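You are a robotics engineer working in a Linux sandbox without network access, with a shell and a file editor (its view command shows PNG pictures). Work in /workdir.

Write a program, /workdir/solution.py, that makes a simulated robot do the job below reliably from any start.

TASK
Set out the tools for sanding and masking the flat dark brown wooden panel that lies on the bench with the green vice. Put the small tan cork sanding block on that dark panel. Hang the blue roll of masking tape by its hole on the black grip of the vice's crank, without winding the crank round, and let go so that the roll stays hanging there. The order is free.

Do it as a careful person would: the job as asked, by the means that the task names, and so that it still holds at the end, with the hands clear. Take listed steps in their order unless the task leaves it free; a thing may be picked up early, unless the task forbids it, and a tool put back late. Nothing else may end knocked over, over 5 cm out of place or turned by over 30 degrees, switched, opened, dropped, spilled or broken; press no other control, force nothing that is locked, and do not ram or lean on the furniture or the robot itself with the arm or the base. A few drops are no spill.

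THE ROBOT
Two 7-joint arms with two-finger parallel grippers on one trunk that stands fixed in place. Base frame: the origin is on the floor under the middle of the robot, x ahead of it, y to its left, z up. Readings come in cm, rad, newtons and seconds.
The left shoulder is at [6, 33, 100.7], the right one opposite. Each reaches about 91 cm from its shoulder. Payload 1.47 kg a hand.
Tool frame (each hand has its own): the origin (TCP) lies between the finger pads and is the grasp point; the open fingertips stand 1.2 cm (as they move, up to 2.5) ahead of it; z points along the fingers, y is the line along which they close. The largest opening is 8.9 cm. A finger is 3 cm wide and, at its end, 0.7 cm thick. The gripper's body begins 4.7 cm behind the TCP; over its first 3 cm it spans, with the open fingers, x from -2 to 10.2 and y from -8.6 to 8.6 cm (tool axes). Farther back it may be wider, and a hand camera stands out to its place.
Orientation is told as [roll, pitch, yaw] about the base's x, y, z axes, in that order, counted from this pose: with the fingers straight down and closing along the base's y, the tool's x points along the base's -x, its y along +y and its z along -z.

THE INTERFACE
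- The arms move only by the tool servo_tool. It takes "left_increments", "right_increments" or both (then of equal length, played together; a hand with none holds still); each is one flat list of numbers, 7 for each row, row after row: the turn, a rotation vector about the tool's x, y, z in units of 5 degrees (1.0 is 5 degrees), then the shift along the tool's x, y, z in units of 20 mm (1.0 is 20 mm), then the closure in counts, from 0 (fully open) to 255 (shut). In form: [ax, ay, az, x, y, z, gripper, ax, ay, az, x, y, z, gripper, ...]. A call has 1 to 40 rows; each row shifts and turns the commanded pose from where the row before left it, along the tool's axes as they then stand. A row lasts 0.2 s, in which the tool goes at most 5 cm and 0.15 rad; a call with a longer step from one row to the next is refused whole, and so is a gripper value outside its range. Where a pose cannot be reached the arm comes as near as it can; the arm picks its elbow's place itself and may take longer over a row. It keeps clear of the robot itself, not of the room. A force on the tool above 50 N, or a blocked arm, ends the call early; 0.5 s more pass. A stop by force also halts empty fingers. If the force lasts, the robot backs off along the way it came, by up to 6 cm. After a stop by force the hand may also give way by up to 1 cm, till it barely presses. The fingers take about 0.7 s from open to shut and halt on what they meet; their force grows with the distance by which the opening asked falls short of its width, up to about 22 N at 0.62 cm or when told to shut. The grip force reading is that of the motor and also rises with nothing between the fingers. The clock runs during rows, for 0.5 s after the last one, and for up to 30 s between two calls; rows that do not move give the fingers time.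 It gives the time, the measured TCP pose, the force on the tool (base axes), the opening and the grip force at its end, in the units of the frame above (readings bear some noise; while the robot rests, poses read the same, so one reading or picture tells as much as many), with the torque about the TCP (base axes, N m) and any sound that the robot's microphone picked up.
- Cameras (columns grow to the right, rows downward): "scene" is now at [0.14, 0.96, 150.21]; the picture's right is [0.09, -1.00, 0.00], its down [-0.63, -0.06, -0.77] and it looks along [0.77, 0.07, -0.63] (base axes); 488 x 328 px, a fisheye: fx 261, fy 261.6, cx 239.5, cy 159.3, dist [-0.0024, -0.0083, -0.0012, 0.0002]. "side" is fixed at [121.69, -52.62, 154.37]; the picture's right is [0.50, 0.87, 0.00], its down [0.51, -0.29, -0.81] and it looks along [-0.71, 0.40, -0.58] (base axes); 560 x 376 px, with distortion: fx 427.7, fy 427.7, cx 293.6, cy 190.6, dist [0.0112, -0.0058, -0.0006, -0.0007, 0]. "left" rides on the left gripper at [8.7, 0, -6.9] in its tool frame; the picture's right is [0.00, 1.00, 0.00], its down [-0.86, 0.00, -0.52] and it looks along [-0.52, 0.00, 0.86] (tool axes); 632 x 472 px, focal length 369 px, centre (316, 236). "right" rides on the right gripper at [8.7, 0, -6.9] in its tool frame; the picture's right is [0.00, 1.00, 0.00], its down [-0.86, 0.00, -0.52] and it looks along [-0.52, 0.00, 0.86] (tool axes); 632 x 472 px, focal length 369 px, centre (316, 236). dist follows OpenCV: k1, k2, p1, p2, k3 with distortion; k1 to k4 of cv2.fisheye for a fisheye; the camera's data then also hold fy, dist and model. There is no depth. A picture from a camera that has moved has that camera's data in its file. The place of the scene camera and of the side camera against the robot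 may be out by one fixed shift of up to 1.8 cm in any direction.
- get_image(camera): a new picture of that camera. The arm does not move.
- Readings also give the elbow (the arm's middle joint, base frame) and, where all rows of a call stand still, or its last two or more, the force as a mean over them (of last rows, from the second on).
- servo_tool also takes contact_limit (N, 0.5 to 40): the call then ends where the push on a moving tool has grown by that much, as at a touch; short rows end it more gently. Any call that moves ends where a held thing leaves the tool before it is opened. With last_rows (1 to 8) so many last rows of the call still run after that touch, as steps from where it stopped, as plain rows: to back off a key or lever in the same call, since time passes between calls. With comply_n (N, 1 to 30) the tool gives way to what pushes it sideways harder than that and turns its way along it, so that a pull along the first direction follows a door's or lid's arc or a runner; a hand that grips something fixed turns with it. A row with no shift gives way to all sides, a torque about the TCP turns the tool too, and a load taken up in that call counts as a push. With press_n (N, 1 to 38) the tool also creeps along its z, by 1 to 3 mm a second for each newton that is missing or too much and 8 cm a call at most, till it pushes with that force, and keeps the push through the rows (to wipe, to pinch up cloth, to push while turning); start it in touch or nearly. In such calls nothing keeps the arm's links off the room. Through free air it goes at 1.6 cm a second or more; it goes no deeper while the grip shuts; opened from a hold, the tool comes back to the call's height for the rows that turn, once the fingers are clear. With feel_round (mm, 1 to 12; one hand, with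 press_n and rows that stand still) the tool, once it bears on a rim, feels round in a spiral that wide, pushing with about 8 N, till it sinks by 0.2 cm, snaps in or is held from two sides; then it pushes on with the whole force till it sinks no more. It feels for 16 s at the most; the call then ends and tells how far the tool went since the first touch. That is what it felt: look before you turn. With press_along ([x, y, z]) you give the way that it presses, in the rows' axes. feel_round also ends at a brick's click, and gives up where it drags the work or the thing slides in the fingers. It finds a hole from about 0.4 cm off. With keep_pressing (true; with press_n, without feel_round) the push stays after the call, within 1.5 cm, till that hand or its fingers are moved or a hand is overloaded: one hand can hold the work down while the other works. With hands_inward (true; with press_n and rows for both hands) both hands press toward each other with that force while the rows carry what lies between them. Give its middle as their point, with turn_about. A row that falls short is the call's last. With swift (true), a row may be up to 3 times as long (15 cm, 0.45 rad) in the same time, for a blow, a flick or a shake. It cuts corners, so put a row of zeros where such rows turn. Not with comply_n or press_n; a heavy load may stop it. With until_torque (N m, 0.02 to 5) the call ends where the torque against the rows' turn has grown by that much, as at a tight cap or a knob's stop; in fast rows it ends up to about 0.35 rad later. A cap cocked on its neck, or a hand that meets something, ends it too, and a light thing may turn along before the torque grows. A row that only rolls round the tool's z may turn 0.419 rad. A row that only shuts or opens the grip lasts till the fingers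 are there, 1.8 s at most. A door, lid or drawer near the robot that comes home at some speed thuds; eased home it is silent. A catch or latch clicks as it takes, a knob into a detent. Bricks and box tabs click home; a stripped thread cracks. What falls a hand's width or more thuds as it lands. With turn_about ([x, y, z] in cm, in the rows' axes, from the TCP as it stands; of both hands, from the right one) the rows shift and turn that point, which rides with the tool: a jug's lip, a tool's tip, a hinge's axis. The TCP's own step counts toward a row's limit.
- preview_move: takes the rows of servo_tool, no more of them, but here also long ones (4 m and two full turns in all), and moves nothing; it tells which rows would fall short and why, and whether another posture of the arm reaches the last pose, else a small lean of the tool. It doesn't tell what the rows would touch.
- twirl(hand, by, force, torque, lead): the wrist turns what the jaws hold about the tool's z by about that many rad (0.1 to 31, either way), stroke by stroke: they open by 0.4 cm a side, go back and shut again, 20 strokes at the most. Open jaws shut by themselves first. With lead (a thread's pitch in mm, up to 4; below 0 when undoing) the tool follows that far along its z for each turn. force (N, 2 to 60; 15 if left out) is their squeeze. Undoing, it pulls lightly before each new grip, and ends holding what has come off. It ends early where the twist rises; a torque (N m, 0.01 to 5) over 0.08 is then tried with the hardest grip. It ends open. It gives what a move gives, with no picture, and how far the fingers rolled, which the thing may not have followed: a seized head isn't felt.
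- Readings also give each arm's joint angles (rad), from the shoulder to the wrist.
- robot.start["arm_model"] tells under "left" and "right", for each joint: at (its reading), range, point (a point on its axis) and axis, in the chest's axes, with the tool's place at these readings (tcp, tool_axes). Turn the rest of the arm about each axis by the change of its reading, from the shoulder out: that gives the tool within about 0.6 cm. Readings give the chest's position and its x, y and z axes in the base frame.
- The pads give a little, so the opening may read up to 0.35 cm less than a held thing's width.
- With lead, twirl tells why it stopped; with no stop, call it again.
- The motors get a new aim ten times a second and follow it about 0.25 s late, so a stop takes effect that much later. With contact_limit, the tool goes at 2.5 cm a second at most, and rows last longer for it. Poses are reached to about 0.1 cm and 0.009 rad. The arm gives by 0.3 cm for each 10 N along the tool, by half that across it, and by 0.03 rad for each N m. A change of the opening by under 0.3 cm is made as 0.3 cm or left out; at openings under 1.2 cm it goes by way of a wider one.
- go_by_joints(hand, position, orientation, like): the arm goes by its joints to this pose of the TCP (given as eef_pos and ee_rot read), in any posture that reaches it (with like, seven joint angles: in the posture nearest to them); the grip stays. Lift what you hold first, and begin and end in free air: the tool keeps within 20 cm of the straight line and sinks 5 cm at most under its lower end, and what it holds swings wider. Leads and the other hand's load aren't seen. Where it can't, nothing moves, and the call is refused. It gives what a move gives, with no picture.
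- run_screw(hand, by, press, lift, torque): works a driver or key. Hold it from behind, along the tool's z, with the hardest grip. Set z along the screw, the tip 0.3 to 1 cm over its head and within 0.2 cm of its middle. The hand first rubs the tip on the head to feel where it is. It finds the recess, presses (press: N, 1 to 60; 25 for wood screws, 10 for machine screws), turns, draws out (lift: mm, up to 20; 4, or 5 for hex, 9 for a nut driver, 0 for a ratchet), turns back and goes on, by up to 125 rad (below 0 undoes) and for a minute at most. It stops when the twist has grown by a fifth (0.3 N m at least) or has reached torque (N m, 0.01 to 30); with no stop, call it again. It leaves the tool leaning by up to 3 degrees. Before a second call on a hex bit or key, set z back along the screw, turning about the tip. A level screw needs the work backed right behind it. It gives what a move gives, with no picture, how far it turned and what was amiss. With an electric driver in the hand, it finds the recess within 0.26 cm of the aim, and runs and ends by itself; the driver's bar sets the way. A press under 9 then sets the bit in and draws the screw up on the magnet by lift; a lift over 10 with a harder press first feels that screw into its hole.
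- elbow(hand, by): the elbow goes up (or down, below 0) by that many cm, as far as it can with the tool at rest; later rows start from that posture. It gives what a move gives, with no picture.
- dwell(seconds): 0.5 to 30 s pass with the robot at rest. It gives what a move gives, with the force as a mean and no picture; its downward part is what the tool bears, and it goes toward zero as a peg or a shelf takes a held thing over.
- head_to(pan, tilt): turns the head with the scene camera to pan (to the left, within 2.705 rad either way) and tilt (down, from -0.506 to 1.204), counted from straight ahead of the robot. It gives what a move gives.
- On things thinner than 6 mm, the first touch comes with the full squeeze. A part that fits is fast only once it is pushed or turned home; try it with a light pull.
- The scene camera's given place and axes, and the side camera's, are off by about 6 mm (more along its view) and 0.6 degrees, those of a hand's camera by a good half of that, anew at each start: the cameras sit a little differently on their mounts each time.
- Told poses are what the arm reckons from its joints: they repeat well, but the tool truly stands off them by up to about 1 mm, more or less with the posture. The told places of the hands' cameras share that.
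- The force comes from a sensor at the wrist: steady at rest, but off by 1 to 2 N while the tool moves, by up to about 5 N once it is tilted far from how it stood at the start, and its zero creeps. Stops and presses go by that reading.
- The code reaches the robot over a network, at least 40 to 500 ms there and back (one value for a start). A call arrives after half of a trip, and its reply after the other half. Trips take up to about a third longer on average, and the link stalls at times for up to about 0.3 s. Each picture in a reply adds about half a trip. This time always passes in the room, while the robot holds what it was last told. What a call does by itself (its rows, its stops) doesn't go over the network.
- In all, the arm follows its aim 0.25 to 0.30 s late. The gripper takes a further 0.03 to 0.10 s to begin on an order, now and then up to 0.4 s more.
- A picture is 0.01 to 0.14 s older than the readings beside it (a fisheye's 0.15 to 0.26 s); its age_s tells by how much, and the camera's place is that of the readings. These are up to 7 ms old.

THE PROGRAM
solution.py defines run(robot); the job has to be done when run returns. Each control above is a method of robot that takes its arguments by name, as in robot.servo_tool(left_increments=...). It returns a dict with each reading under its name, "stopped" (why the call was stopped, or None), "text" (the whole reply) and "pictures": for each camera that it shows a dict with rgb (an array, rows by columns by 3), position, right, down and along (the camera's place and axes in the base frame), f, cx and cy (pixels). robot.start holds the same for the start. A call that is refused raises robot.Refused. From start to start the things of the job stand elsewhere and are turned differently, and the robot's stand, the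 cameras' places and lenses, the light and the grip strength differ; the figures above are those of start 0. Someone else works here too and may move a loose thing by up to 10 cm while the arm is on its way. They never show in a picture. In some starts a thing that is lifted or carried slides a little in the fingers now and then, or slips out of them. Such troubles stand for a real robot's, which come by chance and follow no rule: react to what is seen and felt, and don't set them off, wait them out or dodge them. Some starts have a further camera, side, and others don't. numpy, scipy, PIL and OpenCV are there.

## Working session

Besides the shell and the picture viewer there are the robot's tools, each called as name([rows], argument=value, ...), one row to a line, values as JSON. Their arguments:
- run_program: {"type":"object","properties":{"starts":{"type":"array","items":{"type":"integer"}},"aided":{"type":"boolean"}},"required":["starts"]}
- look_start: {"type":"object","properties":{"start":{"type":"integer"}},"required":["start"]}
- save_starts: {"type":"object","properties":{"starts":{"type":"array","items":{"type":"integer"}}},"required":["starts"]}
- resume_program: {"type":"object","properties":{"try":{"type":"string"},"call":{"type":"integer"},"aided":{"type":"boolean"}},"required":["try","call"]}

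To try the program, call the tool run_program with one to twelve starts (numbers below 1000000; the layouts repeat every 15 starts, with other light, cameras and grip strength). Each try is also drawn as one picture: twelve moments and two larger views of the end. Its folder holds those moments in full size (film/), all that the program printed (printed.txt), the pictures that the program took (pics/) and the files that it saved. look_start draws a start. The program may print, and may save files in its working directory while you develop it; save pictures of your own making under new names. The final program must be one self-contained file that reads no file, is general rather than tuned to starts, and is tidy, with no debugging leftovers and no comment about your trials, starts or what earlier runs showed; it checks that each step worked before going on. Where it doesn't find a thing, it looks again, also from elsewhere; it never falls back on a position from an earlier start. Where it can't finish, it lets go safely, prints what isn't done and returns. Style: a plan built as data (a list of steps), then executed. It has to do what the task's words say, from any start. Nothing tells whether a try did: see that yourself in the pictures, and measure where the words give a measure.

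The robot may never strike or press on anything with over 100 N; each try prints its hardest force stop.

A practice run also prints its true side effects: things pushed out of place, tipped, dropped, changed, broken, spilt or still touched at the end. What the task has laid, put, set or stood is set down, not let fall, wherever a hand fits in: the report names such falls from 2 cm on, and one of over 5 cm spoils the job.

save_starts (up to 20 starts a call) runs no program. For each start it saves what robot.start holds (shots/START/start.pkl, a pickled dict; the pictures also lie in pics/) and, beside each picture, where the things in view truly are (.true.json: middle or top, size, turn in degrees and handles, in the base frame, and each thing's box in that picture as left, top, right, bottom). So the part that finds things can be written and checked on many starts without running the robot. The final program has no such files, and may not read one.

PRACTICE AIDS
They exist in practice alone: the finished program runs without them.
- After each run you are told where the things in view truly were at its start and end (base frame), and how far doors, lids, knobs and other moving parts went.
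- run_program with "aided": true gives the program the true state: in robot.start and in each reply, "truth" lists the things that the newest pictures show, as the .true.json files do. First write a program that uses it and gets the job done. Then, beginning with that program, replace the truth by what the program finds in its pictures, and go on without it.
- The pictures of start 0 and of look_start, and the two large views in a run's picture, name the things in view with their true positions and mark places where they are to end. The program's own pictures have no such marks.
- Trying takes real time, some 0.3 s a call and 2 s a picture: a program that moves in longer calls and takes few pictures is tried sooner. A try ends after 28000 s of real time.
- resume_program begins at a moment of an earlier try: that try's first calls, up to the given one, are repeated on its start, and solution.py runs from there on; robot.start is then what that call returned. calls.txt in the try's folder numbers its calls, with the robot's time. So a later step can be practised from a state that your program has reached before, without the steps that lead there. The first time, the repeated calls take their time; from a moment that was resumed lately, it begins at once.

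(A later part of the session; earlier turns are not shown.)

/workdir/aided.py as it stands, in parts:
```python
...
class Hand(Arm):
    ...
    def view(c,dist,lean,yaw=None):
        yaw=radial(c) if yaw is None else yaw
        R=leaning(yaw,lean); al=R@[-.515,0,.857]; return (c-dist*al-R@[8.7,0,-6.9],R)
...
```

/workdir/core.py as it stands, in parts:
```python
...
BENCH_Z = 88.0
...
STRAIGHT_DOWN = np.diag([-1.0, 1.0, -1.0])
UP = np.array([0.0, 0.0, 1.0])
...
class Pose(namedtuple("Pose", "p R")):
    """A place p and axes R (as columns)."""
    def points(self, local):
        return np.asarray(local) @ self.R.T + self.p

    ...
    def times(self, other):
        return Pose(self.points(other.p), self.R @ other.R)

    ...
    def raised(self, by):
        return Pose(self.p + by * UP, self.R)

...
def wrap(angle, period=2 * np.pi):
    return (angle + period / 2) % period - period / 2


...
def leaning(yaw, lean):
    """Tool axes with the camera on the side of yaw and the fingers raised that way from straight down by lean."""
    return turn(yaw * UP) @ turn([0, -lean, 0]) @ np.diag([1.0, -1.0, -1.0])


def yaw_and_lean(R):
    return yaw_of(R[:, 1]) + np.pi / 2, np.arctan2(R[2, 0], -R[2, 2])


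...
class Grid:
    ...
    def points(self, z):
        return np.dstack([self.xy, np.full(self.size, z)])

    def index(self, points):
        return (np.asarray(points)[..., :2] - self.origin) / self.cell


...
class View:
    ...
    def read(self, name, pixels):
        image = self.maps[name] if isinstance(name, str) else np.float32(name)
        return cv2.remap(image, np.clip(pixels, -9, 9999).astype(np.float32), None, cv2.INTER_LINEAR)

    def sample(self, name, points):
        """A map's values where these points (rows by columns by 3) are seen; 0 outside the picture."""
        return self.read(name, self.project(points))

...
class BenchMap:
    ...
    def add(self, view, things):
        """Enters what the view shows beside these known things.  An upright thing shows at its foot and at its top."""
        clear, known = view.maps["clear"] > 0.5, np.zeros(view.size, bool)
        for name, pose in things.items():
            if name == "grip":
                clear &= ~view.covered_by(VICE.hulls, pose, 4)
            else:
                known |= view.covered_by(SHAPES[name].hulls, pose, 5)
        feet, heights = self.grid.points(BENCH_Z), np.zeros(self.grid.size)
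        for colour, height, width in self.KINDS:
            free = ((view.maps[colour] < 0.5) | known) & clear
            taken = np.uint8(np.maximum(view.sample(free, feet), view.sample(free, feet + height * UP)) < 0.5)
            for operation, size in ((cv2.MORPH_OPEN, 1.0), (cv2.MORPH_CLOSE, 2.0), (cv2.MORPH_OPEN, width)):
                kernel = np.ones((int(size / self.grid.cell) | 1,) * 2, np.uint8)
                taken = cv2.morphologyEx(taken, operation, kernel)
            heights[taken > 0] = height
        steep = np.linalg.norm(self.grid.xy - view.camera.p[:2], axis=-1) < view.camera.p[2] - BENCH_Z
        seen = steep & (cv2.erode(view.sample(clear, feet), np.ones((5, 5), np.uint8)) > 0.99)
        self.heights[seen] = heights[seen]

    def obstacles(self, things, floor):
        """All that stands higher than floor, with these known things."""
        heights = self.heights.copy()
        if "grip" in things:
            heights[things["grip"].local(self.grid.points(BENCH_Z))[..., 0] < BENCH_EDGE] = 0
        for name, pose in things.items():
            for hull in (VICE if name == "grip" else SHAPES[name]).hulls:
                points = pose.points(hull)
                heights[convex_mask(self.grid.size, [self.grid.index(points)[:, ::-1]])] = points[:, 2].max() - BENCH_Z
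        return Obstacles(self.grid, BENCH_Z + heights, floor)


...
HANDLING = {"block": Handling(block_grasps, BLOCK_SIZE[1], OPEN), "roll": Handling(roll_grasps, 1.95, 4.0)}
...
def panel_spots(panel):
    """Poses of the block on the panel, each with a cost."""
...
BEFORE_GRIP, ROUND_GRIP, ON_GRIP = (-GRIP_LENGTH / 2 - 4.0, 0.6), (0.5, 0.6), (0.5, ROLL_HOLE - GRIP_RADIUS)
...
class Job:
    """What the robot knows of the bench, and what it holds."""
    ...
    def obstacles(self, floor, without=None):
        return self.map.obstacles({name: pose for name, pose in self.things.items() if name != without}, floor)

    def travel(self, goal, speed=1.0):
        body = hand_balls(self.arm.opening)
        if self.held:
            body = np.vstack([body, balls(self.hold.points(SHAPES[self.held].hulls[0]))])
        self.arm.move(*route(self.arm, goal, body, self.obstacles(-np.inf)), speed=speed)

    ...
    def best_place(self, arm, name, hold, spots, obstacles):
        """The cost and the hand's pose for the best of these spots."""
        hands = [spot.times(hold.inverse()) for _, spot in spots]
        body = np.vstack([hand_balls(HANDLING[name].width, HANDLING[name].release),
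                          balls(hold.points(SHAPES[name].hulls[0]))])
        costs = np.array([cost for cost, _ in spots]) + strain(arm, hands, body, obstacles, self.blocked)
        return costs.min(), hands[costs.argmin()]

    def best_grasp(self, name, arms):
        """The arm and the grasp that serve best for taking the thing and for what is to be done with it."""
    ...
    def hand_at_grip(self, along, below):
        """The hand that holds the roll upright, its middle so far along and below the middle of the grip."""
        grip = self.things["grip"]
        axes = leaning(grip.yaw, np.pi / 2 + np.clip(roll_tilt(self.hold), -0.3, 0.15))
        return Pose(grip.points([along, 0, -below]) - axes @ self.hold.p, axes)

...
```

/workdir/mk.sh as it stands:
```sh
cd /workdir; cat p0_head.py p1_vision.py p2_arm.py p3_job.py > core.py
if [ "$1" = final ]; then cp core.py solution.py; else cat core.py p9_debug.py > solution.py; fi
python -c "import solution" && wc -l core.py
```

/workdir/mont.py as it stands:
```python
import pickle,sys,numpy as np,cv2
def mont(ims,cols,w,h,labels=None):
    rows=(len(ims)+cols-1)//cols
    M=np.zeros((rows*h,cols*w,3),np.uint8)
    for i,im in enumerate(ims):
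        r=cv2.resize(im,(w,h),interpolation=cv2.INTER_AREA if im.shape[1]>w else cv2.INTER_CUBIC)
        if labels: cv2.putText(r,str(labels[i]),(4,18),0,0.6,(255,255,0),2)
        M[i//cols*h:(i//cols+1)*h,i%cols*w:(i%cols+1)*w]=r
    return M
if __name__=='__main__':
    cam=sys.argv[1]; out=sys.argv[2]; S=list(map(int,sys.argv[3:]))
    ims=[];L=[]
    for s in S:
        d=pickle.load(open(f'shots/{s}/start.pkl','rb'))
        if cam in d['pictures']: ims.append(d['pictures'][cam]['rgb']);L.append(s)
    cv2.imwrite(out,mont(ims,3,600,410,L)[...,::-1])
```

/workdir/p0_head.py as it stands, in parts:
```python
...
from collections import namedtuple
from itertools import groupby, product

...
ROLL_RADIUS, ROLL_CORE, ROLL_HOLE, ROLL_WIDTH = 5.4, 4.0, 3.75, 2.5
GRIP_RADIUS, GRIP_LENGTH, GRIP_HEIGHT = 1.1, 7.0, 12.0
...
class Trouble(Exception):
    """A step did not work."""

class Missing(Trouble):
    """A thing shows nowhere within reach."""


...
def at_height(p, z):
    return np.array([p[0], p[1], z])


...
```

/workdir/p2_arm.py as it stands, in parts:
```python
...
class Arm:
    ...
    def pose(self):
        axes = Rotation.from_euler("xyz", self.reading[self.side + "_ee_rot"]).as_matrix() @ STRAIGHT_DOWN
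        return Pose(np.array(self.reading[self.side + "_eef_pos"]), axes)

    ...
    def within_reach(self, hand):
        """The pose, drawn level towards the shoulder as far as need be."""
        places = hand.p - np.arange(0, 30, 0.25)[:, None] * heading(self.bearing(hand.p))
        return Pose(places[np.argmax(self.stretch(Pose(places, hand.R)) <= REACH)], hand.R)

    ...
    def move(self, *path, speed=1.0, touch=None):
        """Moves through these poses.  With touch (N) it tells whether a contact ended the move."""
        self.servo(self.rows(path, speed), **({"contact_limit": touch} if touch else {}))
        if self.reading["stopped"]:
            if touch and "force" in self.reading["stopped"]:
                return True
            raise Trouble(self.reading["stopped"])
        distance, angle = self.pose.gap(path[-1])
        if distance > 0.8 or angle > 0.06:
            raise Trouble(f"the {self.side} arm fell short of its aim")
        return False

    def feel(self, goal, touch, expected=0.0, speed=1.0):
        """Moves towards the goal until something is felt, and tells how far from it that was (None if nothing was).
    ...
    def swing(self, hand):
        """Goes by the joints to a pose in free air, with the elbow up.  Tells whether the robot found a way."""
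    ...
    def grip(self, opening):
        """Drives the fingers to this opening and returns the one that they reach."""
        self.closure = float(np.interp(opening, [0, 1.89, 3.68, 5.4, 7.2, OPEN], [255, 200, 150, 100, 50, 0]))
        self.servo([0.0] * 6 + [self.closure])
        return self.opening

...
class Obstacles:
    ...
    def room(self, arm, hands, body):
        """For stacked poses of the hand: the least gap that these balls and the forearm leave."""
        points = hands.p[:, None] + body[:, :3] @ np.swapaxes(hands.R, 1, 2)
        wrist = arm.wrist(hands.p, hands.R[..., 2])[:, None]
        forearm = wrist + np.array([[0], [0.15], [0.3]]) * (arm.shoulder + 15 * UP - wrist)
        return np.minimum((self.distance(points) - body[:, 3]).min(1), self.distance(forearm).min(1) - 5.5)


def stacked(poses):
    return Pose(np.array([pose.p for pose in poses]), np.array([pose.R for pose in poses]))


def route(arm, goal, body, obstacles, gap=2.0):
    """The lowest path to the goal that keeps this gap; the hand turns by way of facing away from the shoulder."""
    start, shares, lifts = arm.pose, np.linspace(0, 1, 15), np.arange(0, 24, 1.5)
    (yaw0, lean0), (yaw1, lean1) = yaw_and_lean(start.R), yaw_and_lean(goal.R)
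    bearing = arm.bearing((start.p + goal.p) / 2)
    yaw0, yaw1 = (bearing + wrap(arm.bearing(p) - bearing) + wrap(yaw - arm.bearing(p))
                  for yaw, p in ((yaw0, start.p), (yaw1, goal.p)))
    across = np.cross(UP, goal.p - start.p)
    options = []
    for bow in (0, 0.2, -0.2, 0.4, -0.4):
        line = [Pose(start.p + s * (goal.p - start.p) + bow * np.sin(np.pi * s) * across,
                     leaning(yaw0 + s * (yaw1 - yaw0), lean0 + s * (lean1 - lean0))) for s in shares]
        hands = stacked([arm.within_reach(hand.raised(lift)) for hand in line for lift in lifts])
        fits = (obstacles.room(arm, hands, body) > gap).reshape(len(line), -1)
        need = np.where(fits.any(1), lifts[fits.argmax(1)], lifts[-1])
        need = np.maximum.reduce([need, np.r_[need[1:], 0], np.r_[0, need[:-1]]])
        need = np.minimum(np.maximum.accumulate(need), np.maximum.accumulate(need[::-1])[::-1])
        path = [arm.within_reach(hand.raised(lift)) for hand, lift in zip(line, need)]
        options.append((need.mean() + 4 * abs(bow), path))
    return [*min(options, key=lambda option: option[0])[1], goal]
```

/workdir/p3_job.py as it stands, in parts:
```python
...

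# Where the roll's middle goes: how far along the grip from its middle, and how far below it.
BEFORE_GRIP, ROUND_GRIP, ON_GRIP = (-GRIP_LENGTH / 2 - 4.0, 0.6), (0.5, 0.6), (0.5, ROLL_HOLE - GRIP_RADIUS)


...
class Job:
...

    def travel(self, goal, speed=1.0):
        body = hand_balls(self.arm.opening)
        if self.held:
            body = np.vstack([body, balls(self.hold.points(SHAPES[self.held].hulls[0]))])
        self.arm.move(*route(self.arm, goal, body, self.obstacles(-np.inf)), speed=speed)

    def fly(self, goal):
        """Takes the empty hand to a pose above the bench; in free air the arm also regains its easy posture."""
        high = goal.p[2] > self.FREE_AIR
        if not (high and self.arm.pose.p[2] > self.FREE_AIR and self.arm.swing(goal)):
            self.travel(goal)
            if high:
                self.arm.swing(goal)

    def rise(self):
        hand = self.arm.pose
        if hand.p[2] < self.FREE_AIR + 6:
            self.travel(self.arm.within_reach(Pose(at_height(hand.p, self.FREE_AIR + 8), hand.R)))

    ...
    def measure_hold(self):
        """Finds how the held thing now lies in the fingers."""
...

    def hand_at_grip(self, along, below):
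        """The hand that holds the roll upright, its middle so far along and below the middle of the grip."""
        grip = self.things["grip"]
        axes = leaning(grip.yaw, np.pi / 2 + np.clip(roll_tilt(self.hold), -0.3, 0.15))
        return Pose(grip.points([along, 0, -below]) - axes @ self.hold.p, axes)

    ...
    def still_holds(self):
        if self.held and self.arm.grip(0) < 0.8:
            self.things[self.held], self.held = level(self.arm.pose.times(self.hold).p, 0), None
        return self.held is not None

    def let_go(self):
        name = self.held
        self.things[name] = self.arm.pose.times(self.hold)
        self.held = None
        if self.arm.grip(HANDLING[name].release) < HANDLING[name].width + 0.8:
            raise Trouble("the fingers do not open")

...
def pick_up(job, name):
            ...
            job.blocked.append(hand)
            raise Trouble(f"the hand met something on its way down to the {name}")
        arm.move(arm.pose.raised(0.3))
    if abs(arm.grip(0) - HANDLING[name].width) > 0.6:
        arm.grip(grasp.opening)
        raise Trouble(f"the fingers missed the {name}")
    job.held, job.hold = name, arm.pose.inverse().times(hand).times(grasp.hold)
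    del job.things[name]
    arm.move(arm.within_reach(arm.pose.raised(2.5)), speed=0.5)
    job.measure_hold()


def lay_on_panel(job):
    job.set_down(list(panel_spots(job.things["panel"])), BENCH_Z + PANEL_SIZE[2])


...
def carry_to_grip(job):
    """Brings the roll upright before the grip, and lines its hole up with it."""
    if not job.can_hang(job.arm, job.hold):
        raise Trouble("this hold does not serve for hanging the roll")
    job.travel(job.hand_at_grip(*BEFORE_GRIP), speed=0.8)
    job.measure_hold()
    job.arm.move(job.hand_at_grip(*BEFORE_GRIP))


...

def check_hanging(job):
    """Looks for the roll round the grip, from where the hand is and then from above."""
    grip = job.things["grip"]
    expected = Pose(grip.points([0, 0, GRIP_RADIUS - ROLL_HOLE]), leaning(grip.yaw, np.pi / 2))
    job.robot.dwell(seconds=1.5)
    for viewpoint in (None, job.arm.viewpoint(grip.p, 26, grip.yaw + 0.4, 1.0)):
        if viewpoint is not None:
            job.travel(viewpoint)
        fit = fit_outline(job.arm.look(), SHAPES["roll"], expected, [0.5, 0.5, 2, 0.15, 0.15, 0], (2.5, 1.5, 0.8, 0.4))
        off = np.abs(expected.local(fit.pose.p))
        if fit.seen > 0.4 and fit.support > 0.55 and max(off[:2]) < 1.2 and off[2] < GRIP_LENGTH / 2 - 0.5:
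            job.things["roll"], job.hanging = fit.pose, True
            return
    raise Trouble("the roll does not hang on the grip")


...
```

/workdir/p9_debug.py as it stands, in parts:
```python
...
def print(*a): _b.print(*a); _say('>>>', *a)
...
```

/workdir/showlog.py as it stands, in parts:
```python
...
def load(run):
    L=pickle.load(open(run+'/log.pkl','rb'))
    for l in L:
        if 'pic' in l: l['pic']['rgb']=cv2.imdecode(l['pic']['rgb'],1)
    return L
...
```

View /workdir/v/a.png

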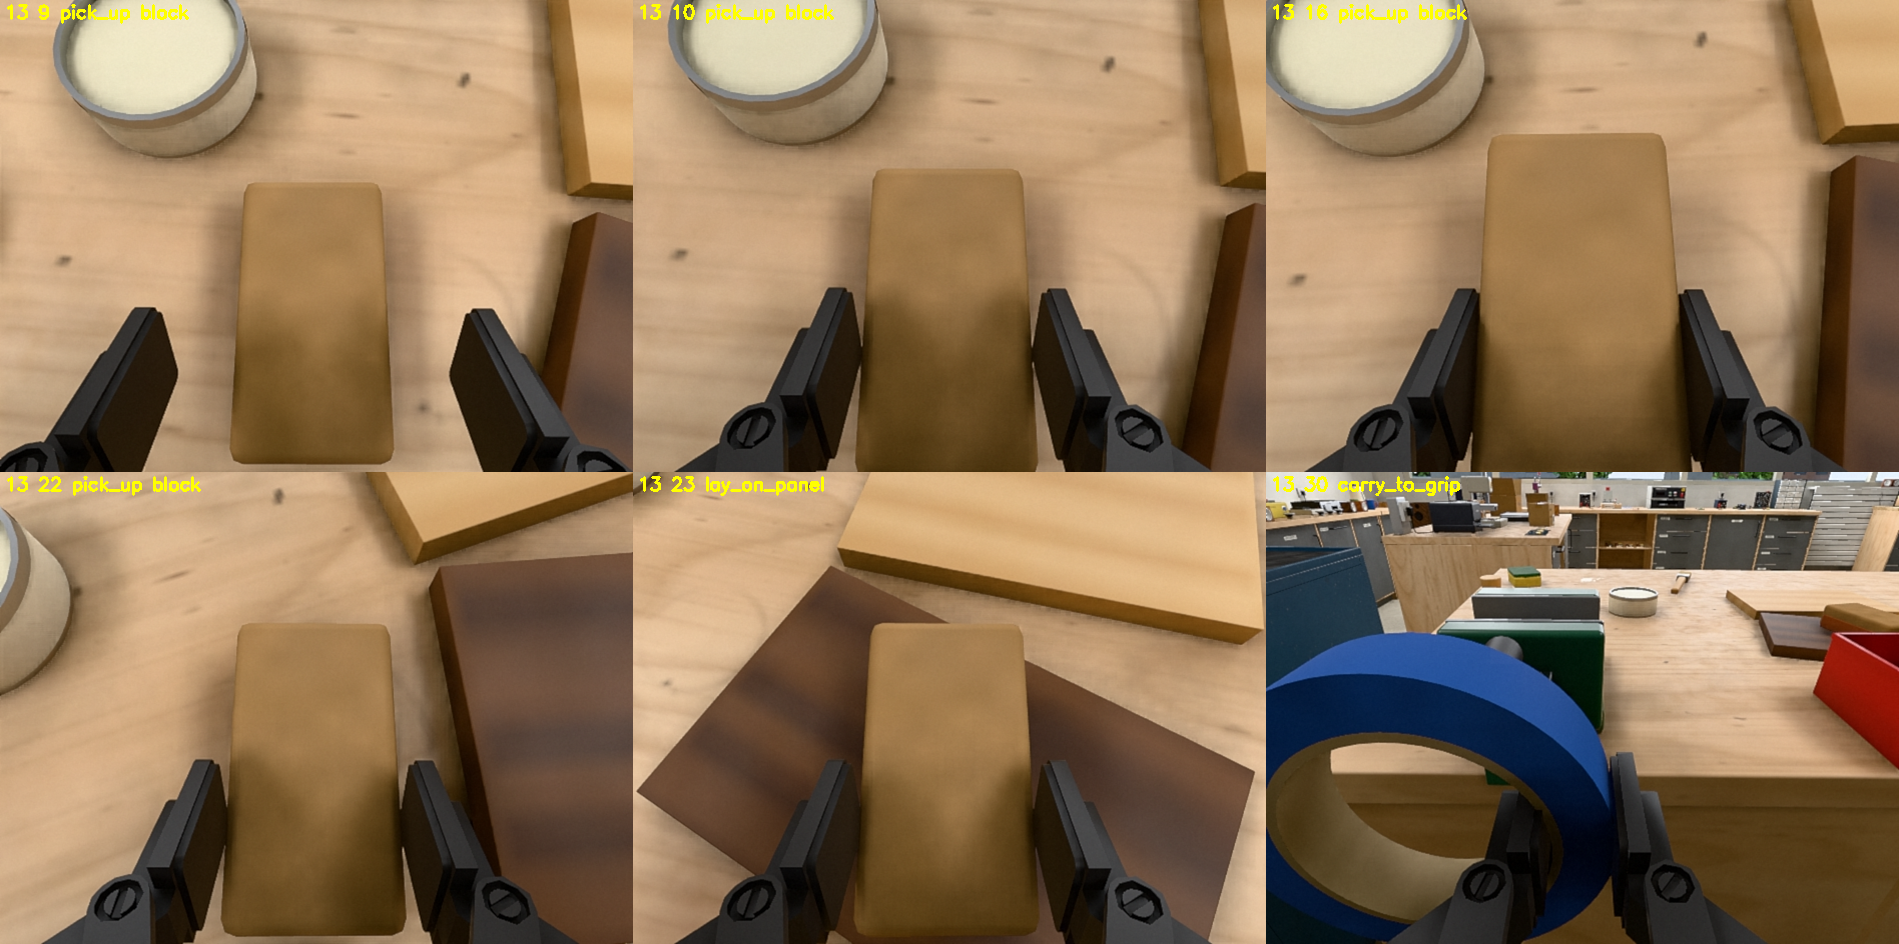

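```bash
cd /workdir && python showlog.py 010_start13:7,13,19,11,12,17 && grep -h -A1 '== lay_on_panel\|== carry_to' runs/0{08,09,10}_*/out.txt | grep move | sed 's/q=.*err//' | cut -c1-150
```

```text
  move t=52.7 r p=[ 79.75 -37.46  95.71] yl=[-1.11  0.71]  [ 0.03 -0.   -0.04] top 98.2
  move t=51.9 r p=[ 77.06 -39.25  95.71] yl=[0.01 0.12]  [-0.11 -0.09  0.06] top 97.9
  move t=92.3 r p=[33.73 10.67 99.22] yl=[-0.02  1.58]  [-0.04  0.06 -0.05] top 114.7
  move t=49.2 r p=[ 76.63 -30.64  97.85] yl=[0.52 0.74]  [-0.    0.04  0.11] top 101.0
  move t=85.7 r p=[34.18 15.57 99.38] yl=[0.   1.58]  [0.09 0.02 0.08] top 99.3
  move t=51.1 r p=[ 75.51 -30.11  95.33] yl=[-1.15  0.83]  [ 0.07 -0.03 -0.1 ] top 99.1
  move t=115.9 r p=[33.7  10.82 99.14] yl=[-0.02  1.57]  [-0.05  0.06 -0.16] top 112.2
  move t=49.4 r p=[ 85.02 -45.16  96.98] yl=[0.3  0.98]  [-0.06  0.05 -0.05] top 104.5
  move t=100.5 r p=[38.9  10.71 99.21] yl=[-0.02  1.58]  [-0.03 -0.02  0.14] top 99.1
  move t=95.6 r p=[ 32.84 -84.98  95.28] yl=[-1.36 -0.01]  [ 0.12 -0.1  -0.09] top 96.5
  move t=131.0 r p=[ 38.54 -16.36  99.27] yl=[-0.8   1.57]  [-0.05  0.03 -0.08] top 105.3
  move t=53.8 r p=[ 76.6  -17.25  97.32] yl=[0.36 0.62]  [-0.07  0.06  0.08] top 101.4
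  move t=94.6 r p=[33.8  15.39 99.12] yl=[0.01 1.58]  [-0.03 -0.01 -0.09] top 99.2
  move t=43.8 r p=[ 83.43 -20.27  95.77] yl=[0.27 0.73]  [-0.1  -0.09  0.  ] top 100.8
  move t=79.6 r p=[38.71 15.6  99.28] yl=[-0.01  1.57]  [-0.03 -0.07  0.09] top 105.4
  move t=43.9 r p=[ 78.26 -19.54  95.91] yl=[-0.26  0.37]  [ 0.01 -0.01 -0.11] top 101.2
  move t=77.7 r p=[33.8  15.47 99.39] yl=[-0.    1.58]  [-0.08 -0.08  0.02] top 107.2
  move t=40.9 r p=[ 86.7  -11.6   96.98] yl=[0.01 0.82]  [ 4.67 17.93 -0.71] top 99.2
  move t=65.3 r p=[ 85.62 -15.44 100.51] yl=[0.13 0.76]  [ 3.35 15.99  3.82] top 103.3
  move t=93.1 r p=[ 81.37 -31.02  96.82] yl=[0.24 0.91]  [-0.05 -0.   -0.1 ] top 105.7
  move t=126.0 r p=[38.95 10.67 99.26] yl=[0.   1.58]  [-0.1  -0.09 -0.05] top 109.4
  move t=178.4 r p=[39.05 10.81 99.33] yl=[0.   1.57]  [0.05 0.02 0.06] top 99.3
  move t=51.3 r p=[ 33.95 -84.95  95.35] yl=[-1.11 -0.03]  [-0.02  0.08 -0.08] top 96.6
  move t=88.5 r p=[ 38.52 -16.34  99.  ] yl=[-0.8   1.57]  [-0.02 -0.01 -0.01] top 99.4
  move t=50.4 r p=[ 76.39 -17.81  96.1 ] yl=[0.09 0.17]  [ 0.1  -0.02 -0.1 ] top 98.2
  move t=89.5 r p=[33.76 10.8  99.5 ] yl=[-0.01  1.57]  [0.08 0.03 0.25] top 110.4
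  move t=42.5 r p=[ 76.17 -28.28  96.13] yl=[-0.1   0.25]  [-1.46 20.53  0.29] top 97.0
  move t=70.0 r p=[ 77.53 -48.92  95.86] yl=[-0.23  0.24]  [0.08 0.01 0.01] top 97.0
  move t=117.5 r p=[33.83 10.85 99.38] yl=[-0.02  1.59]  [0.09 0.09 0.05] top 99.3
  move t=53.0 r p=[ 80.7  -30.73  97.61] yl=[-0.02  0.55]  [ 2.7  16.6   1.78] top 97.6
  move t=77.1 r p=[ 79.69 -46.9   95.92] yl=[-0.21  0.25]  [0.04 0.03 0.05] top 97.0
  move t=109.0 r p=[33.58  5.67 99.18] yl=[-0.02  1.58]  [-0.05 -0.13 -0.15] top 99.5
  move t=44.7 r p=[ 80.21 -27.65  95.55] yl=[-0.01  0.41]  [-0.04  0.02 -0.04] top 99.6
  move t=81.7 r p=[33.7  15.47 99.2 ] yl=[0.01 1.56]  [ 0.03 -0.17  0.01] top 106.7
```

View /workdir/v/a.png

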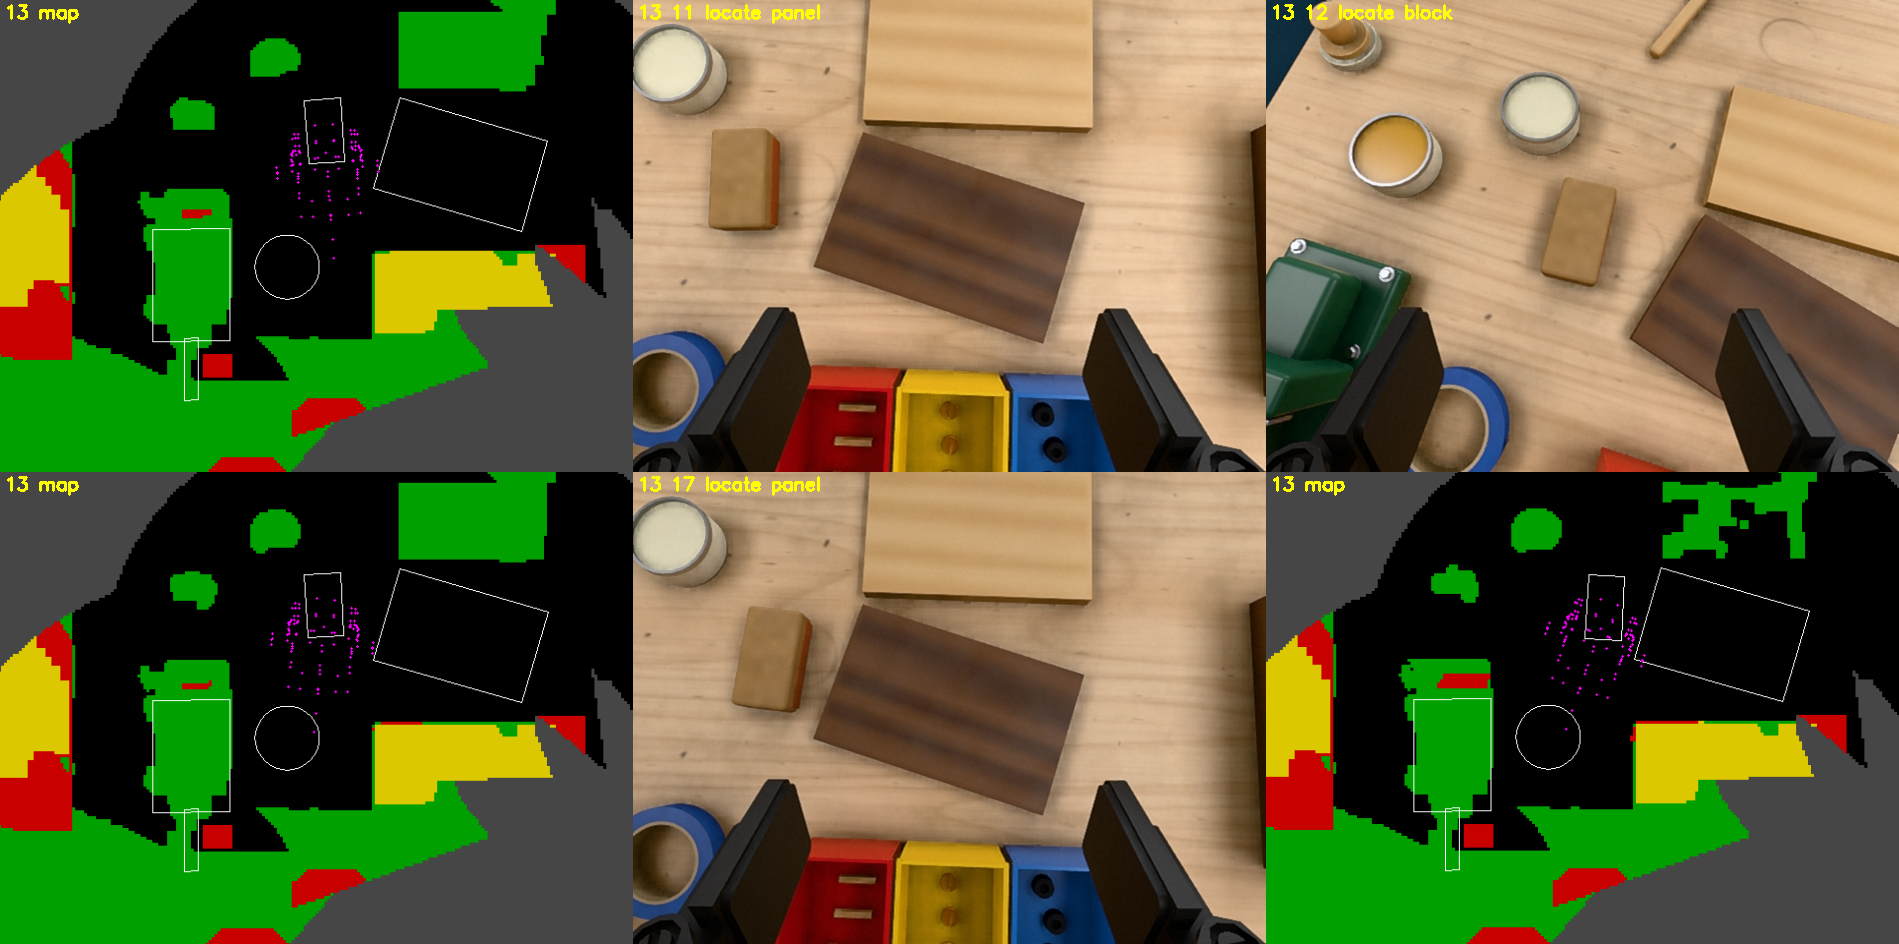

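```bash
cd /workdir && python - <<'E'
s=open('p2_arm.py').read()
old=s[s.index("        feet, heights = self.grid.points(BENCH_Z)"):s.index("    def obstacles(self, things, floor):")]
new='''        feet, heights = self.grid.points(BENCH_Z), np.zeros(self.grid.size)
        for colour, height, width in self.KINDS:
            free = ((view.maps[colour] < 0.5) | known) & clear
            taken = np.maximum(view.sample(free, feet), view.sample(free, feet + height * UP)) < 0.5
            heights[self.wider(~self.wider(~self.wider(taken, 1.0), 2.0), width)] = height
        steep = np.linalg.norm(self.grid.xy - view.camera.p[:2], axis=-1) < view.camera.p[2] - BENCH_Z
        seen = steep & (cv2.erode(view.sample(clear, feet), np.ones((5, 5), np.uint8)) > 0.99)
        self.heights[seen] = heights[seen]

    def wider(self, cells, width):
        """Those of the cells that belong to a patch of at least this width."""
        kernel = np.ones((int(width / self.grid.cell) | 1,) * 2, np.uint8)
        return cv2.morphologyEx(np.uint8(cells), cv2.MORPH_OPEN, kernel) > 0

'''
s=s.replace(old,new)
s=s.replace('''        heights = self.heights.copy()
''','''        heights = np.where(self.wider(self.heights > self.UNSEEN, 4.0), self.heights, np.minimum(self.heights, self.UNSEEN))
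''')
open('p2_arm.py','w').write(s)
E
sh mk.sh
cat > evroute.py <<'E'
import sys,glob,pickle,numpy as np,core
from core import *
np.set_printoptions(precision=1,suppress=True,linewidth=200)
class R:
    start=pickle.load(open('shots/0/start.pkl','rb'))
def setpose(a,h,w):
    a.reading={a.side+'_eef_pos':h.p,a.side+'_ee_rot':Rotation.from_matrix(h.R@STRAIGHT_DOWN).as_euler('xyz'),a.side+'_width':w}
def cases(runs):
  for run in runs:
    for l in pickle.load(open(run+'/log.pkl','rb')):
        if l['tag']!='map': continue
        j=Job(R()); j.map.heights=np.round(np.float64(l['heights']),1); j.things={k:Pose(*v) for k,v in l['things'].items()}
        j.arm=j.right; yield run,j,l
if __name__=='__main__':
  tops={'roll':[],'block':[]}
  for run,j,l in cases(sys.argv[1:]):
    name='roll' if l['opening']<5 else 'block'
    _,g=j.best_grasp(name,[j.right]); h=g.hand
    j.held,j.hold=name,g.hold; del j.things[name]
    setpose(j.arm,h.raised(2.5),HANDLING[name].width)
    if name=='roll': goal=j.hand_at_grip(*BEFORE_GRIP)
    else: goal=j.best_place(j.arm,name,j.hold,list(panel_spots(j.things['panel'])),j.obstacles(89.8))[1].raised(2.5)
    out=[]; j.arm.move=lambda *p,**k: out.extend(p)
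    j.travel(goal)
    P=np.array([p.times(j.hold).p for p in out]); tops[name].append(P[:,2].max())
    print(run[5:],name,np.array(yaw_and_lean(h.R)),'top %.1f'%P[:,2].max(),'len %.0f'%np.linalg.norm(np.diff(P,axis=0),axis=1).sum(),P[::2,2])
  print({k:np.mean(v) for k,v in tops.items()})
E
python evroute.py runs/0{08,09,10}_*
```

```text
1099 core.py
008_start2 block [0.4 0.7] top 95.3 len 26 [95.2 94.  94.2 94.5 94.7 95.  93.7 94. ]
008_start2 roll [0.2 0. ] top 99.4 len 48 [96.2 97.2 98.1 94.7 95.8 97.  98.2 99.4]
008_start2 roll [0.3 0. ] top 99.4 len 44 [96.2 97.2 98.1 94.7 95.8 97.  98.2 99.4]
009_start0 block [0.9 0.1] top 96.8 len 37 [96.7 94.  94.2 94.5 94.7 95.  93.7 94. ]
009_start0 roll [-0.7  0. ] top 113.8 len 63 [ 97.8 103.2 111.6 112.7 113.8 107.5 108.7 109.9]
009_start1 block [-0.5  0.7] top 95.1 len 25 [92.2 94.  94.2 94.5 94.7 95.  93.7 94. ]
009_start1 roll [0.3 0. ] top 99.4 len 50 [91.8 92.7 93.6 94.7 95.8 97.  98.2 99.4]
009_start10 block [0.1 0.8] top 97.7 len 29 [95.2 97.  97.2 97.5 97.7 95.  93.7 94. ]
009_start10 roll [-1.  0.] top 110.8 len 67 [ 91.8  92.7 107.1 108.2 109.3 109.  110.2 109.9]
009_start10 roll [4.7 0. ] top 110.8 len 67 [ 93.2  94.2 104.1 109.7 110.8 109.  108.7 109.9]
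009_start3 block [-0.6  0.8] top 95.1 len 31 [92.2 92.5 92.7 94.5 94.7 95.  93.7 94. ]
009_start3 roll [-0.3  0. ] top 108.4 len 48 [103.8 101.7 102.6 103.7 104.8 106.  107.2 108.4]
009_start3 roll [0.3 0. ] top 99.4 len 41 [96.2 97.2 96.6 94.7 95.8 97.  98.2 99.4]
009_start4 block [-1.5  0.5] top 104.5 len 82 [ 95.2  95.5  97.2  97.5  97.7  98.   98.2 104.5]
009_start4 block [-1.5  0. ] top 95.3 len 42 [95.2 94.  94.2 94.5 94.7 95.  93.7 94. ]
009_start4 roll [-0.3  0. ] top 105.4 len 52 [103.8  98.7  99.6 100.7 101.8 103.  104.2 105.4]
009_start5 block [-0.2  0.8] top 95.1 len 20 [93.7 94.  94.2 94.5 94.7 95.  93.7 94. ]
009_start5 roll [1. 0.] top 99.4 len 46 [91.8 94.2 95.1 94.7 95.8 97.  98.2 99.4]
010_start11 block [0.3 0.8] top 95.1 len 20 [93.7 94.  94.2 94.5 94.7 95.  93.7 94. ]
010_start11 roll [0.7 0. ] top 99.4 len 47 [96.2 97.2 98.1 94.7 95.8 97.  98.2 99.4]
010_start12 block [0.1 0.4] top 95.1 len 24 [92.2 94.  94.2 94.5 94.7 95.  93.7 94. ]
010_start12 roll [0.5 0. ] top 105.7 len 43 [105.2  97.2  98.1  99.2 100.3 101.5 102.7 100.9]
010_start13 block [0.1 0.8] top 95.1 len 25 [92.2 94.  94.2 94.5 94.7 95.  93.7 94. ]
010_start13 block [0.1 0.8] top 95.1 len 25 [92.2 94.  94.2 94.5 94.7 95.  93.7 94. ]
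010_start13 block [-0.1  0.8] top 95.1 len 21 [93.7 94.  94.2 94.5 94.7 95.  93.7 94. ]
010_start13 roll [0.2 0. ] top 104.8 len 49 [ 91.8  97.2  98.1  99.2 100.3 101.5 104.2 102.4]
010_start13 roll [0.5 0. ] top 99.4 len 42 [96.2 97.2 98.1 94.7 95.8 97.  98.2 99.4]
010_start14 block [0.9 0. ] top 95.1 len 28 [92.2 92.5 94.2 94.5 94.7 95.  93.7 94. ]
010_start14 roll [-0.5  0. ] top 99.4 len 47 [96.2 97.2 98.1 94.7 95.8 97.  98.2 99.4]
010_start6 block [0.7 0.7] top 98.3 len 26 [98.2 94.  94.2 94.5 94.7 95.  93.7 94. ]
010_start6 roll [0.9 0. ] top 101.8 len 45 [ 94.8  98.7  99.6  97.7  98.8 100.  101.2 100.9]
010_start7 block [0.1 0.3] top 95.1 len 45 [92.2 92.5 92.7 93.  94.7 95.  93.7 94. ]
010_start7 block [-0.   0.3] top 95.1 len 30 [92.2 92.5 94.2 94.5 94.7 95.  93.7 94. ]
010_start7 roll [0.3 0. ] top 99.4 len 45 [96.2 97.2 95.1 94.7 95.8 97.  98.2 99.4]
010_start7 roll [0.2 0. ] top 99.4 len 52 [96.2 97.2 96.6 94.7 95.8 97.  98.2 99.4]
010_start8 block [0.1 0.4] top 95.1 len 25 [92.2 92.5 94.2 94.5 94.7 95.  93.7 94. ]
010_start8 block [-0.1  0.5] top 95.1 len 32 [92.2 92.5 92.7 94.5 94.7 95.  93.7 94. ]
010_start8 block [-0.   0.4] top 95.1 len 23 [92.2 94.  94.2 94.5 94.7 95.  93.7 94. ]
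010_start8 roll [1. 0.] top 99.4 len 47 [96.2 97.2 98.1 94.7 95.8 97.  98.2 99.4]
010_start9 block [0.3 0.5] top 95.1 len 21 [93.7 94.  94.2 94.5 94.7 95.  93.7 94. ]
010_start9 roll [-0.3  0. ] top 108.4 len 53 [ 97.8  98.7  99.6 100.7 101.8 103.  107.2 108.4]
{'roll': np.float64(103.16531464375116), 'block': np.float64(95.94081632653058)}
```

```bash
cd /workdir && python - <<'E'
s=open('p2_arm.py').read()
old=s[s.index("def route(arm"):]
new='''def route(arm, goal, body, obstacles, gap=2.0):
    """A low path to the goal that keeps this gap; the hand turns by way of facing away from the shoulder."""
    start, shares, lifts = arm.pose, np.linspace(0, 1, 19), np.arange(0, 24, 1.5)
    (yaw0, lean0), (yaw1, lean1) = yaw_and_lean(start.R), yaw_and_lean(goal.R)
    bearing = arm.bearing((start.p + goal.p) / 2)
    yaw0, yaw1 = (bearing + wrap(arm.bearing(p) - bearing) + wrap(yaw - arm.bearing(p))
                  for yaw, p in ((yaw0, start.p), (yaw1, goal.p)))
    across = np.cross(UP, goal.p - start.p)
    gaps = np.full((len(shares), 1), gap)
    gaps[[0, 1, -2, -1], 0] = np.minimum(obstacles.room(arm, stacked([start, start, goal, goal]), body) - 0.1, gap)
    best, least = None, np.inf
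    for bow, haste in product((0, 0.12, -0.12, 0.25, -0.25, 0.4, -0.4), (1, 2)):
        cost = 4 * abs(bow) + 0.3 * (haste - 1)
        if cost >= least:
            continue
        line = [Pose(start.p + s * (goal.p - start.p) + bow * np.sin(np.pi * s) * across,
                     leaning(yaw1 + (1 - s) ** haste * (yaw0 - yaw1), lean0 + s * (lean1 - lean0))) for s in shares]
        hands = stacked([arm.within_reach(hand.raised(lift)) for hand in line for lift in lifts])
        fits = obstacles.room(arm, hands, body).reshape(len(line), -1) > gaps
        need = np.where(fits.any(1), lifts[fits.argmax(1)], lifts[-1])
        need = np.maximum.reduce([need, np.r_[need[1:], 0], np.r_[0, need[:-1]]])
        need = np.minimum(np.maximum.accumulate(need), np.maximum.accumulate(need[::-1])[::-1])
        if cost + need.mean() < least:
            best, least = [hand.raised(lift) for hand, lift in zip(line, need)], cost + need.mean()
    return [*map(arm.within_reach, best), goal]
'''
s=s.replace(old,new)
open('p2_arm.py','w').write(s)
E
sh mk.sh; time python evroute.py runs/0{08,09,10}_* | grep -v block
```

```text
1104 core.py
008_start2 roll [0.2 0. ] top 99.4 len 50 [93.2 97.  97.7 97.  94.8 95.7 96.6 97.5 98.5 99.4]
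008_start2 roll [0.3 0. ] top 100.4 len 43 [ 96.2  97.   97.7  97.   96.3  97.2  98.1  99.  100.   99.4]
009_start0 roll [-0.7  0. ] top 113.3 len 68 [ 91.8 100.  103.7 112.  112.8 112.2 107.1 108.  109.  108.4]
009_start1 roll [0.3 0. ] top 99.4 len 50 [91.8 92.5 93.2 94.  94.8 95.7 96.6 97.5 98.5 99.4]
009_start10 roll [-1.  0.] top 112.4 len 75 [ 91.8 103.  111.2 112.  111.3  98.7  99.6 100.5 101.5  99.4]
009_start10 roll [4.7 0. ] top 110.5 len 69 [ 91.8  92.5  96.2 106.  108.3 109.2 110.1 109.5 110.5 109.9]
009_start3 roll [-0.3  0. ] top 107.9 len 54 [ 91.8  97.   97.7  98.5  99.3 100.2 101.1 105.  107.5 106.9]
009_start3 roll [0.3 0. ] top 99.4 len 41 [94.8 97.  97.7 95.5 94.8 95.7 96.6 97.5 98.5 99.4]
009_start4 roll [-0.3  0. ] top 106.4 len 54 [ 91.8  97.   97.7  98.5  99.3 100.2 101.1 102.  106.  105.4]
009_start5 roll [1. 0.] top 99.4 len 46 [91.8 92.5 94.7 94.  94.8 95.7 96.6 97.5 98.5 99.4]
010_start11 roll [0.7 0. ] top 99.4 len 47 [96.2 97.  97.7 97.  94.8 95.7 96.6 97.5 98.5 99.4]
010_start12 roll [0.5 0. ] top 103.0 len 36 [ 94.8  97.   97.7  98.5  99.3 100.2 101.1 102.  103.   99.4]
010_start13 roll [0.2 0. ] top 104.9 len 49 [ 91.8  97.   97.7  98.5  99.3 100.2 101.1 102.  104.5 100.9]
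010_start13 roll [0.5 0. ] top 99.4 len 42 [96.2 97.  97.7 97.  94.8 95.7 96.6 97.5 98.5 99.4]
010_start14 roll [-0.5  0. ] top 99.4 len 47 [96.2 97.  97.7 97.  94.8 95.7 96.6 97.5 98.5 99.4]
010_start6 roll [0.9 0. ] top 101.9 len 47 [ 91.8  97.   99.2  98.5  97.8  98.7  99.6 100.5 101.5  99.4]
010_start7 roll [0.3 0. ] top 99.4 len 39 [94.8 97.  96.2 94.  94.8 95.7 96.6 97.5 98.5 99.4]
010_start7 roll [0.2 0. ] top 99.4 len 45 [96.2 97.  97.7 95.5 94.8 95.7 96.6 97.5 98.5 99.4]
010_start8 roll [1. 0.] top 99.4 len 47 [96.2 97.  97.7 97.  94.8 95.7 96.6 97.5 98.5 99.4]
010_start9 roll [-0.3  0. ] top 106.4 len 54 [ 91.8  92.5  93.2  94.   94.8  95.7  96.6 103.5 106.  100.9]
real	0m13.726s
user	0m13.499s
sys	0m0.378s
```

```bash
cd /workdir && python - <<'E'
s=open('p3_job.py').read()
s=s.replace('''# Where the roll's middle goes: how far along the grip from its middle, and how far below it.
BEFORE_GRIP, ROUND_GRIP, ON_GRIP = (-GRIP_LENGTH / 2 - 4.0, 0.6), (0.5, 0.6), (0.5, ROLL_HOLE - GRIP_RADIUS)
''','''# Where the roll's middle goes, counted from the grip's: towards the vice, to the left and up.
BESIDE_GRIP = np.array([-7.0, -9.0, -1.1])
BEFORE_GRIP = np.array([-7.5, -0.2, -1.1])
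ROUND_GRIP = np.array([-0.2, -0.2, -1.1])
ON_GRIP = np.array([-0.2, 0.0, GRIP_RADIUS - ROLL_HOLE])
''')
s=s.replace('''    def hand_at_grip(self, along, below):
        """The hand that holds the roll upright, its middle so far along and below the middle of the grip."""
''','''    def hand_at_grip(self, place):
        """The hand that holds the roll upright at this place by the grip."""
''').replace("grip.points([along, 0, -below])","grip.points(place)")
s=s.replace('''    def travel(self, goal, speed=1.0):''','''    def travel(self, goal, *onward):''')
s=s.replace('''        self.arm.move(*route(self.arm, goal, body, self.obstacles(-np.inf)), speed=speed)
''','''        self.arm.move(*route(self.arm, goal, body, self.obstacles(-np.inf)), *onward)
''')
old=s[s.index("    def fly(self, goal):"):s.index("    def rise(self):")]
s=s.replace(old,'''    def fly(self, goal):
        """Takes the empty hand to a pose above the bench; in free air it goes by the joints, which eases the posture."""
        if goal.p[2] > self.FREE_AIR >= self.arm.pose.p[2]:
            with suppress(FellShort):
                self.travel(goal)
        if not (min(goal.p[2], self.arm.pose.p[2]) > self.FREE_AIR and self.arm.swing(goal)):
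            self.travel(goal)

''')
old=s[s.index("    job.travel(job.hand_at_grip(*BEFORE_GRIP), speed=0.8)"):s.index("def check_hanging(job):")]
s=s.replace(old,'''    job.travel(job.hand_at_grip(BESIDE_GRIP), job.hand_at_grip(BEFORE_GRIP))
    job.measure_hold()
    job.arm.move(job.hand_at_grip(BEFORE_GRIP))


def hang_on_grip(job):
    """Passes the roll's hole over the grip, lowers the roll till the grip bears it, lets go and draws back."""
    arm, inward = job.arm, job.things["grip"].R[:, 0]
    try:
        short = arm.feel(job.hand_at_grip(ROUND_GRIP), 4.0)
        if short is not None and short > 0.8:
            raise Trouble("the roll met something before it was on the grip")
        job.measure_hold()
        place = ON_GRIP - [0 if short is None else short + 0.2, 0, 1.0]
        short = arm.feel(job.hand_at_grip(place), 3.0, 1.4, 0.1)
        if short is None or short > 2.0:
            raise Trouble("the grip does not bear the roll where it should")
        job.let_go()
    except Trouble:
        if job.still_holds():
            before = job.hand_at_grip(BEFORE_GRIP)
            arm.move(Pose(at_height(arm.pose.p, before.p[2]), arm.pose.R), before, speed=0.4)
            raise
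        arm.grip(HANDLING["roll"].release)
    arm.move(Pose(arm.pose.p - 8.5 * inward, arm.pose.R), speed=0.4)


''')
old=s[s.index("    arm.move(arm.within_reach(arm.pose.raised(2.5)), speed=0.5)"):s.index("def lay_on_panel(job):")]
s=s.replace(old,'''    hand, hold = arm.pose, job.hold
    arm.move(arm.within_reach(hand.raised(2.5)), speed=0.5)
    job.measure_hold()
    if hand.times(job.hold).p[2] < hand.times(hold).p[2] - 1.4:
        arm.feel(hand, 4.0, 3.0, 0.3)
        job.let_go()
        raise Trouble(f"the {name} slid down in the fingers")


''')
open('p3_job.py','w').write(s)
s=open('p0_head.py').read()
s=s.replace("from itertools","from contextlib import suppress\nfrom itertools")
s=s.replace('''class Missing(Trouble):''','''class FellShort(Trouble):
    """An arm did not get to its aim."""


class Missing(Trouble):''')
open('p0_head.py','w').write(s)
s=open('p2_arm.py').read()
s=s.replace('raise Trouble(f"the {self.side} arm fell short','raise FellShort(f"the {self.side} arm fell short')
open('p2_arm.py','w').write(s)
E
sed -i 's/j.hand_at_grip(\*BEFORE_GRIP)/j.hand_at_grip(BESIDE_GRIP)/' evroute.py
sh mk.sh; time python evroute.py runs/0{08,09,10}_* | grep -v block
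```

```text
1119 core.py
008_start2 roll [0.2 0. ] top 99.1 len 34 [91.8 96.9 97.6 98.3 99.1 96.9 96.3 97.1 98.  98.9]
008_start2 roll [0.3 0. ] top 98.9 len 32 [91.8 96.9 97.6 98.3 97.6 95.4 96.3 97.1 98.  98.9]
009_start0 roll [-0.7  0. ] top 113.8 len 60 [ 91.8  95.4 102.1 111.8 112.6 113.4 109.8 104.6  98.   98.9]
009_start1 roll [0.3 0. ] top 98.9 len 31 [91.8 92.4 93.1 93.8 94.6 95.4 96.3 97.1 98.  98.9]
009_start10 roll [-1.  0.] top 110.8 len 55 [ 91.8  96.9 103.6 105.8 109.6 110.4 109.8 103.1  98.   98.9]
009_start10 roll [4.7 0. ] top 110.8 len 63 [ 91.8  92.4  93.1 104.3 108.1 110.4 109.8 109.1  98.   98.9]
009_start3 roll [-0.3  0. ] top 99.5 len 37 [91.8 92.4 97.6 98.3 99.1 98.4 96.3 97.1 98.  98.9]
009_start3 roll [0.3 0. ] top 98.9 len 27 [94.8 96.9 97.6 98.3 97.6 95.4 96.3 97.1 98.  98.9]
009_start4 roll [-0.3  0. ] top 99.5 len 34 [91.8 92.4 97.6 98.3 99.1 98.4 96.3 97.1 98.  98.9]
009_start5 roll [1. 0.] top 98.9 len 33 [91.8 96.9 97.6 96.8 94.6 95.4 96.3 97.1 98.  98.9]
010_start11 roll [0.7 0. ] top 99.5 len 33 [91.8 96.9 97.6 98.3 99.1 98.4 96.3 97.1 98.  98.9]
010_start12 roll [0.5 0. ] top 98.9 len 27 [94.8 96.9 97.6 98.3 97.6 95.4 96.3 97.1 98.  98.9]
010_start13 roll [0.2 0. ] top 99.1 len 33 [91.8 93.9 97.6 98.3 99.1 96.9 96.3 97.1 98.  98.9]
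010_start13 roll [0.5 0. ] top 98.9 len 28 [96.2 96.9 97.6 98.3 97.6 95.4 96.3 97.1 98.  98.9]
010_start14 roll [-0.5  0. ] top 99.1 len 33 [91.8 96.9 97.6 98.3 99.1 98.4 96.3 97.1 98.  98.9]
010_start6 roll [0.9 0. ] top 99.1 len 32 [91.8 96.9 97.6 98.3 99.1 98.4 96.3 97.1 98.  98.9]
010_start7 roll [0.3 0. ] top 98.9 len 28 [94.8 96.9 96.1 95.3 96.1 95.4 96.3 97.1 98.  98.9]
010_start7 roll [0.2 0. ] top 98.9 len 33 [96.2 96.9 97.6 98.3 97.6 96.9 96.3 97.1 98.  98.9]
010_start8 roll [1. 0.] top 99.5 len 30 [94.8 96.9 97.6 98.3 99.1 98.4 96.3 97.1 98.  98.9]
010_start9 roll [-0.3  0. ] top 98.9 len 32 [91.8 92.4 93.1 93.8 94.6 95.4 96.3 97.1 98.  98.9]
real	0m13.479s
user	0m13.166s
sys	0m0.409s
```

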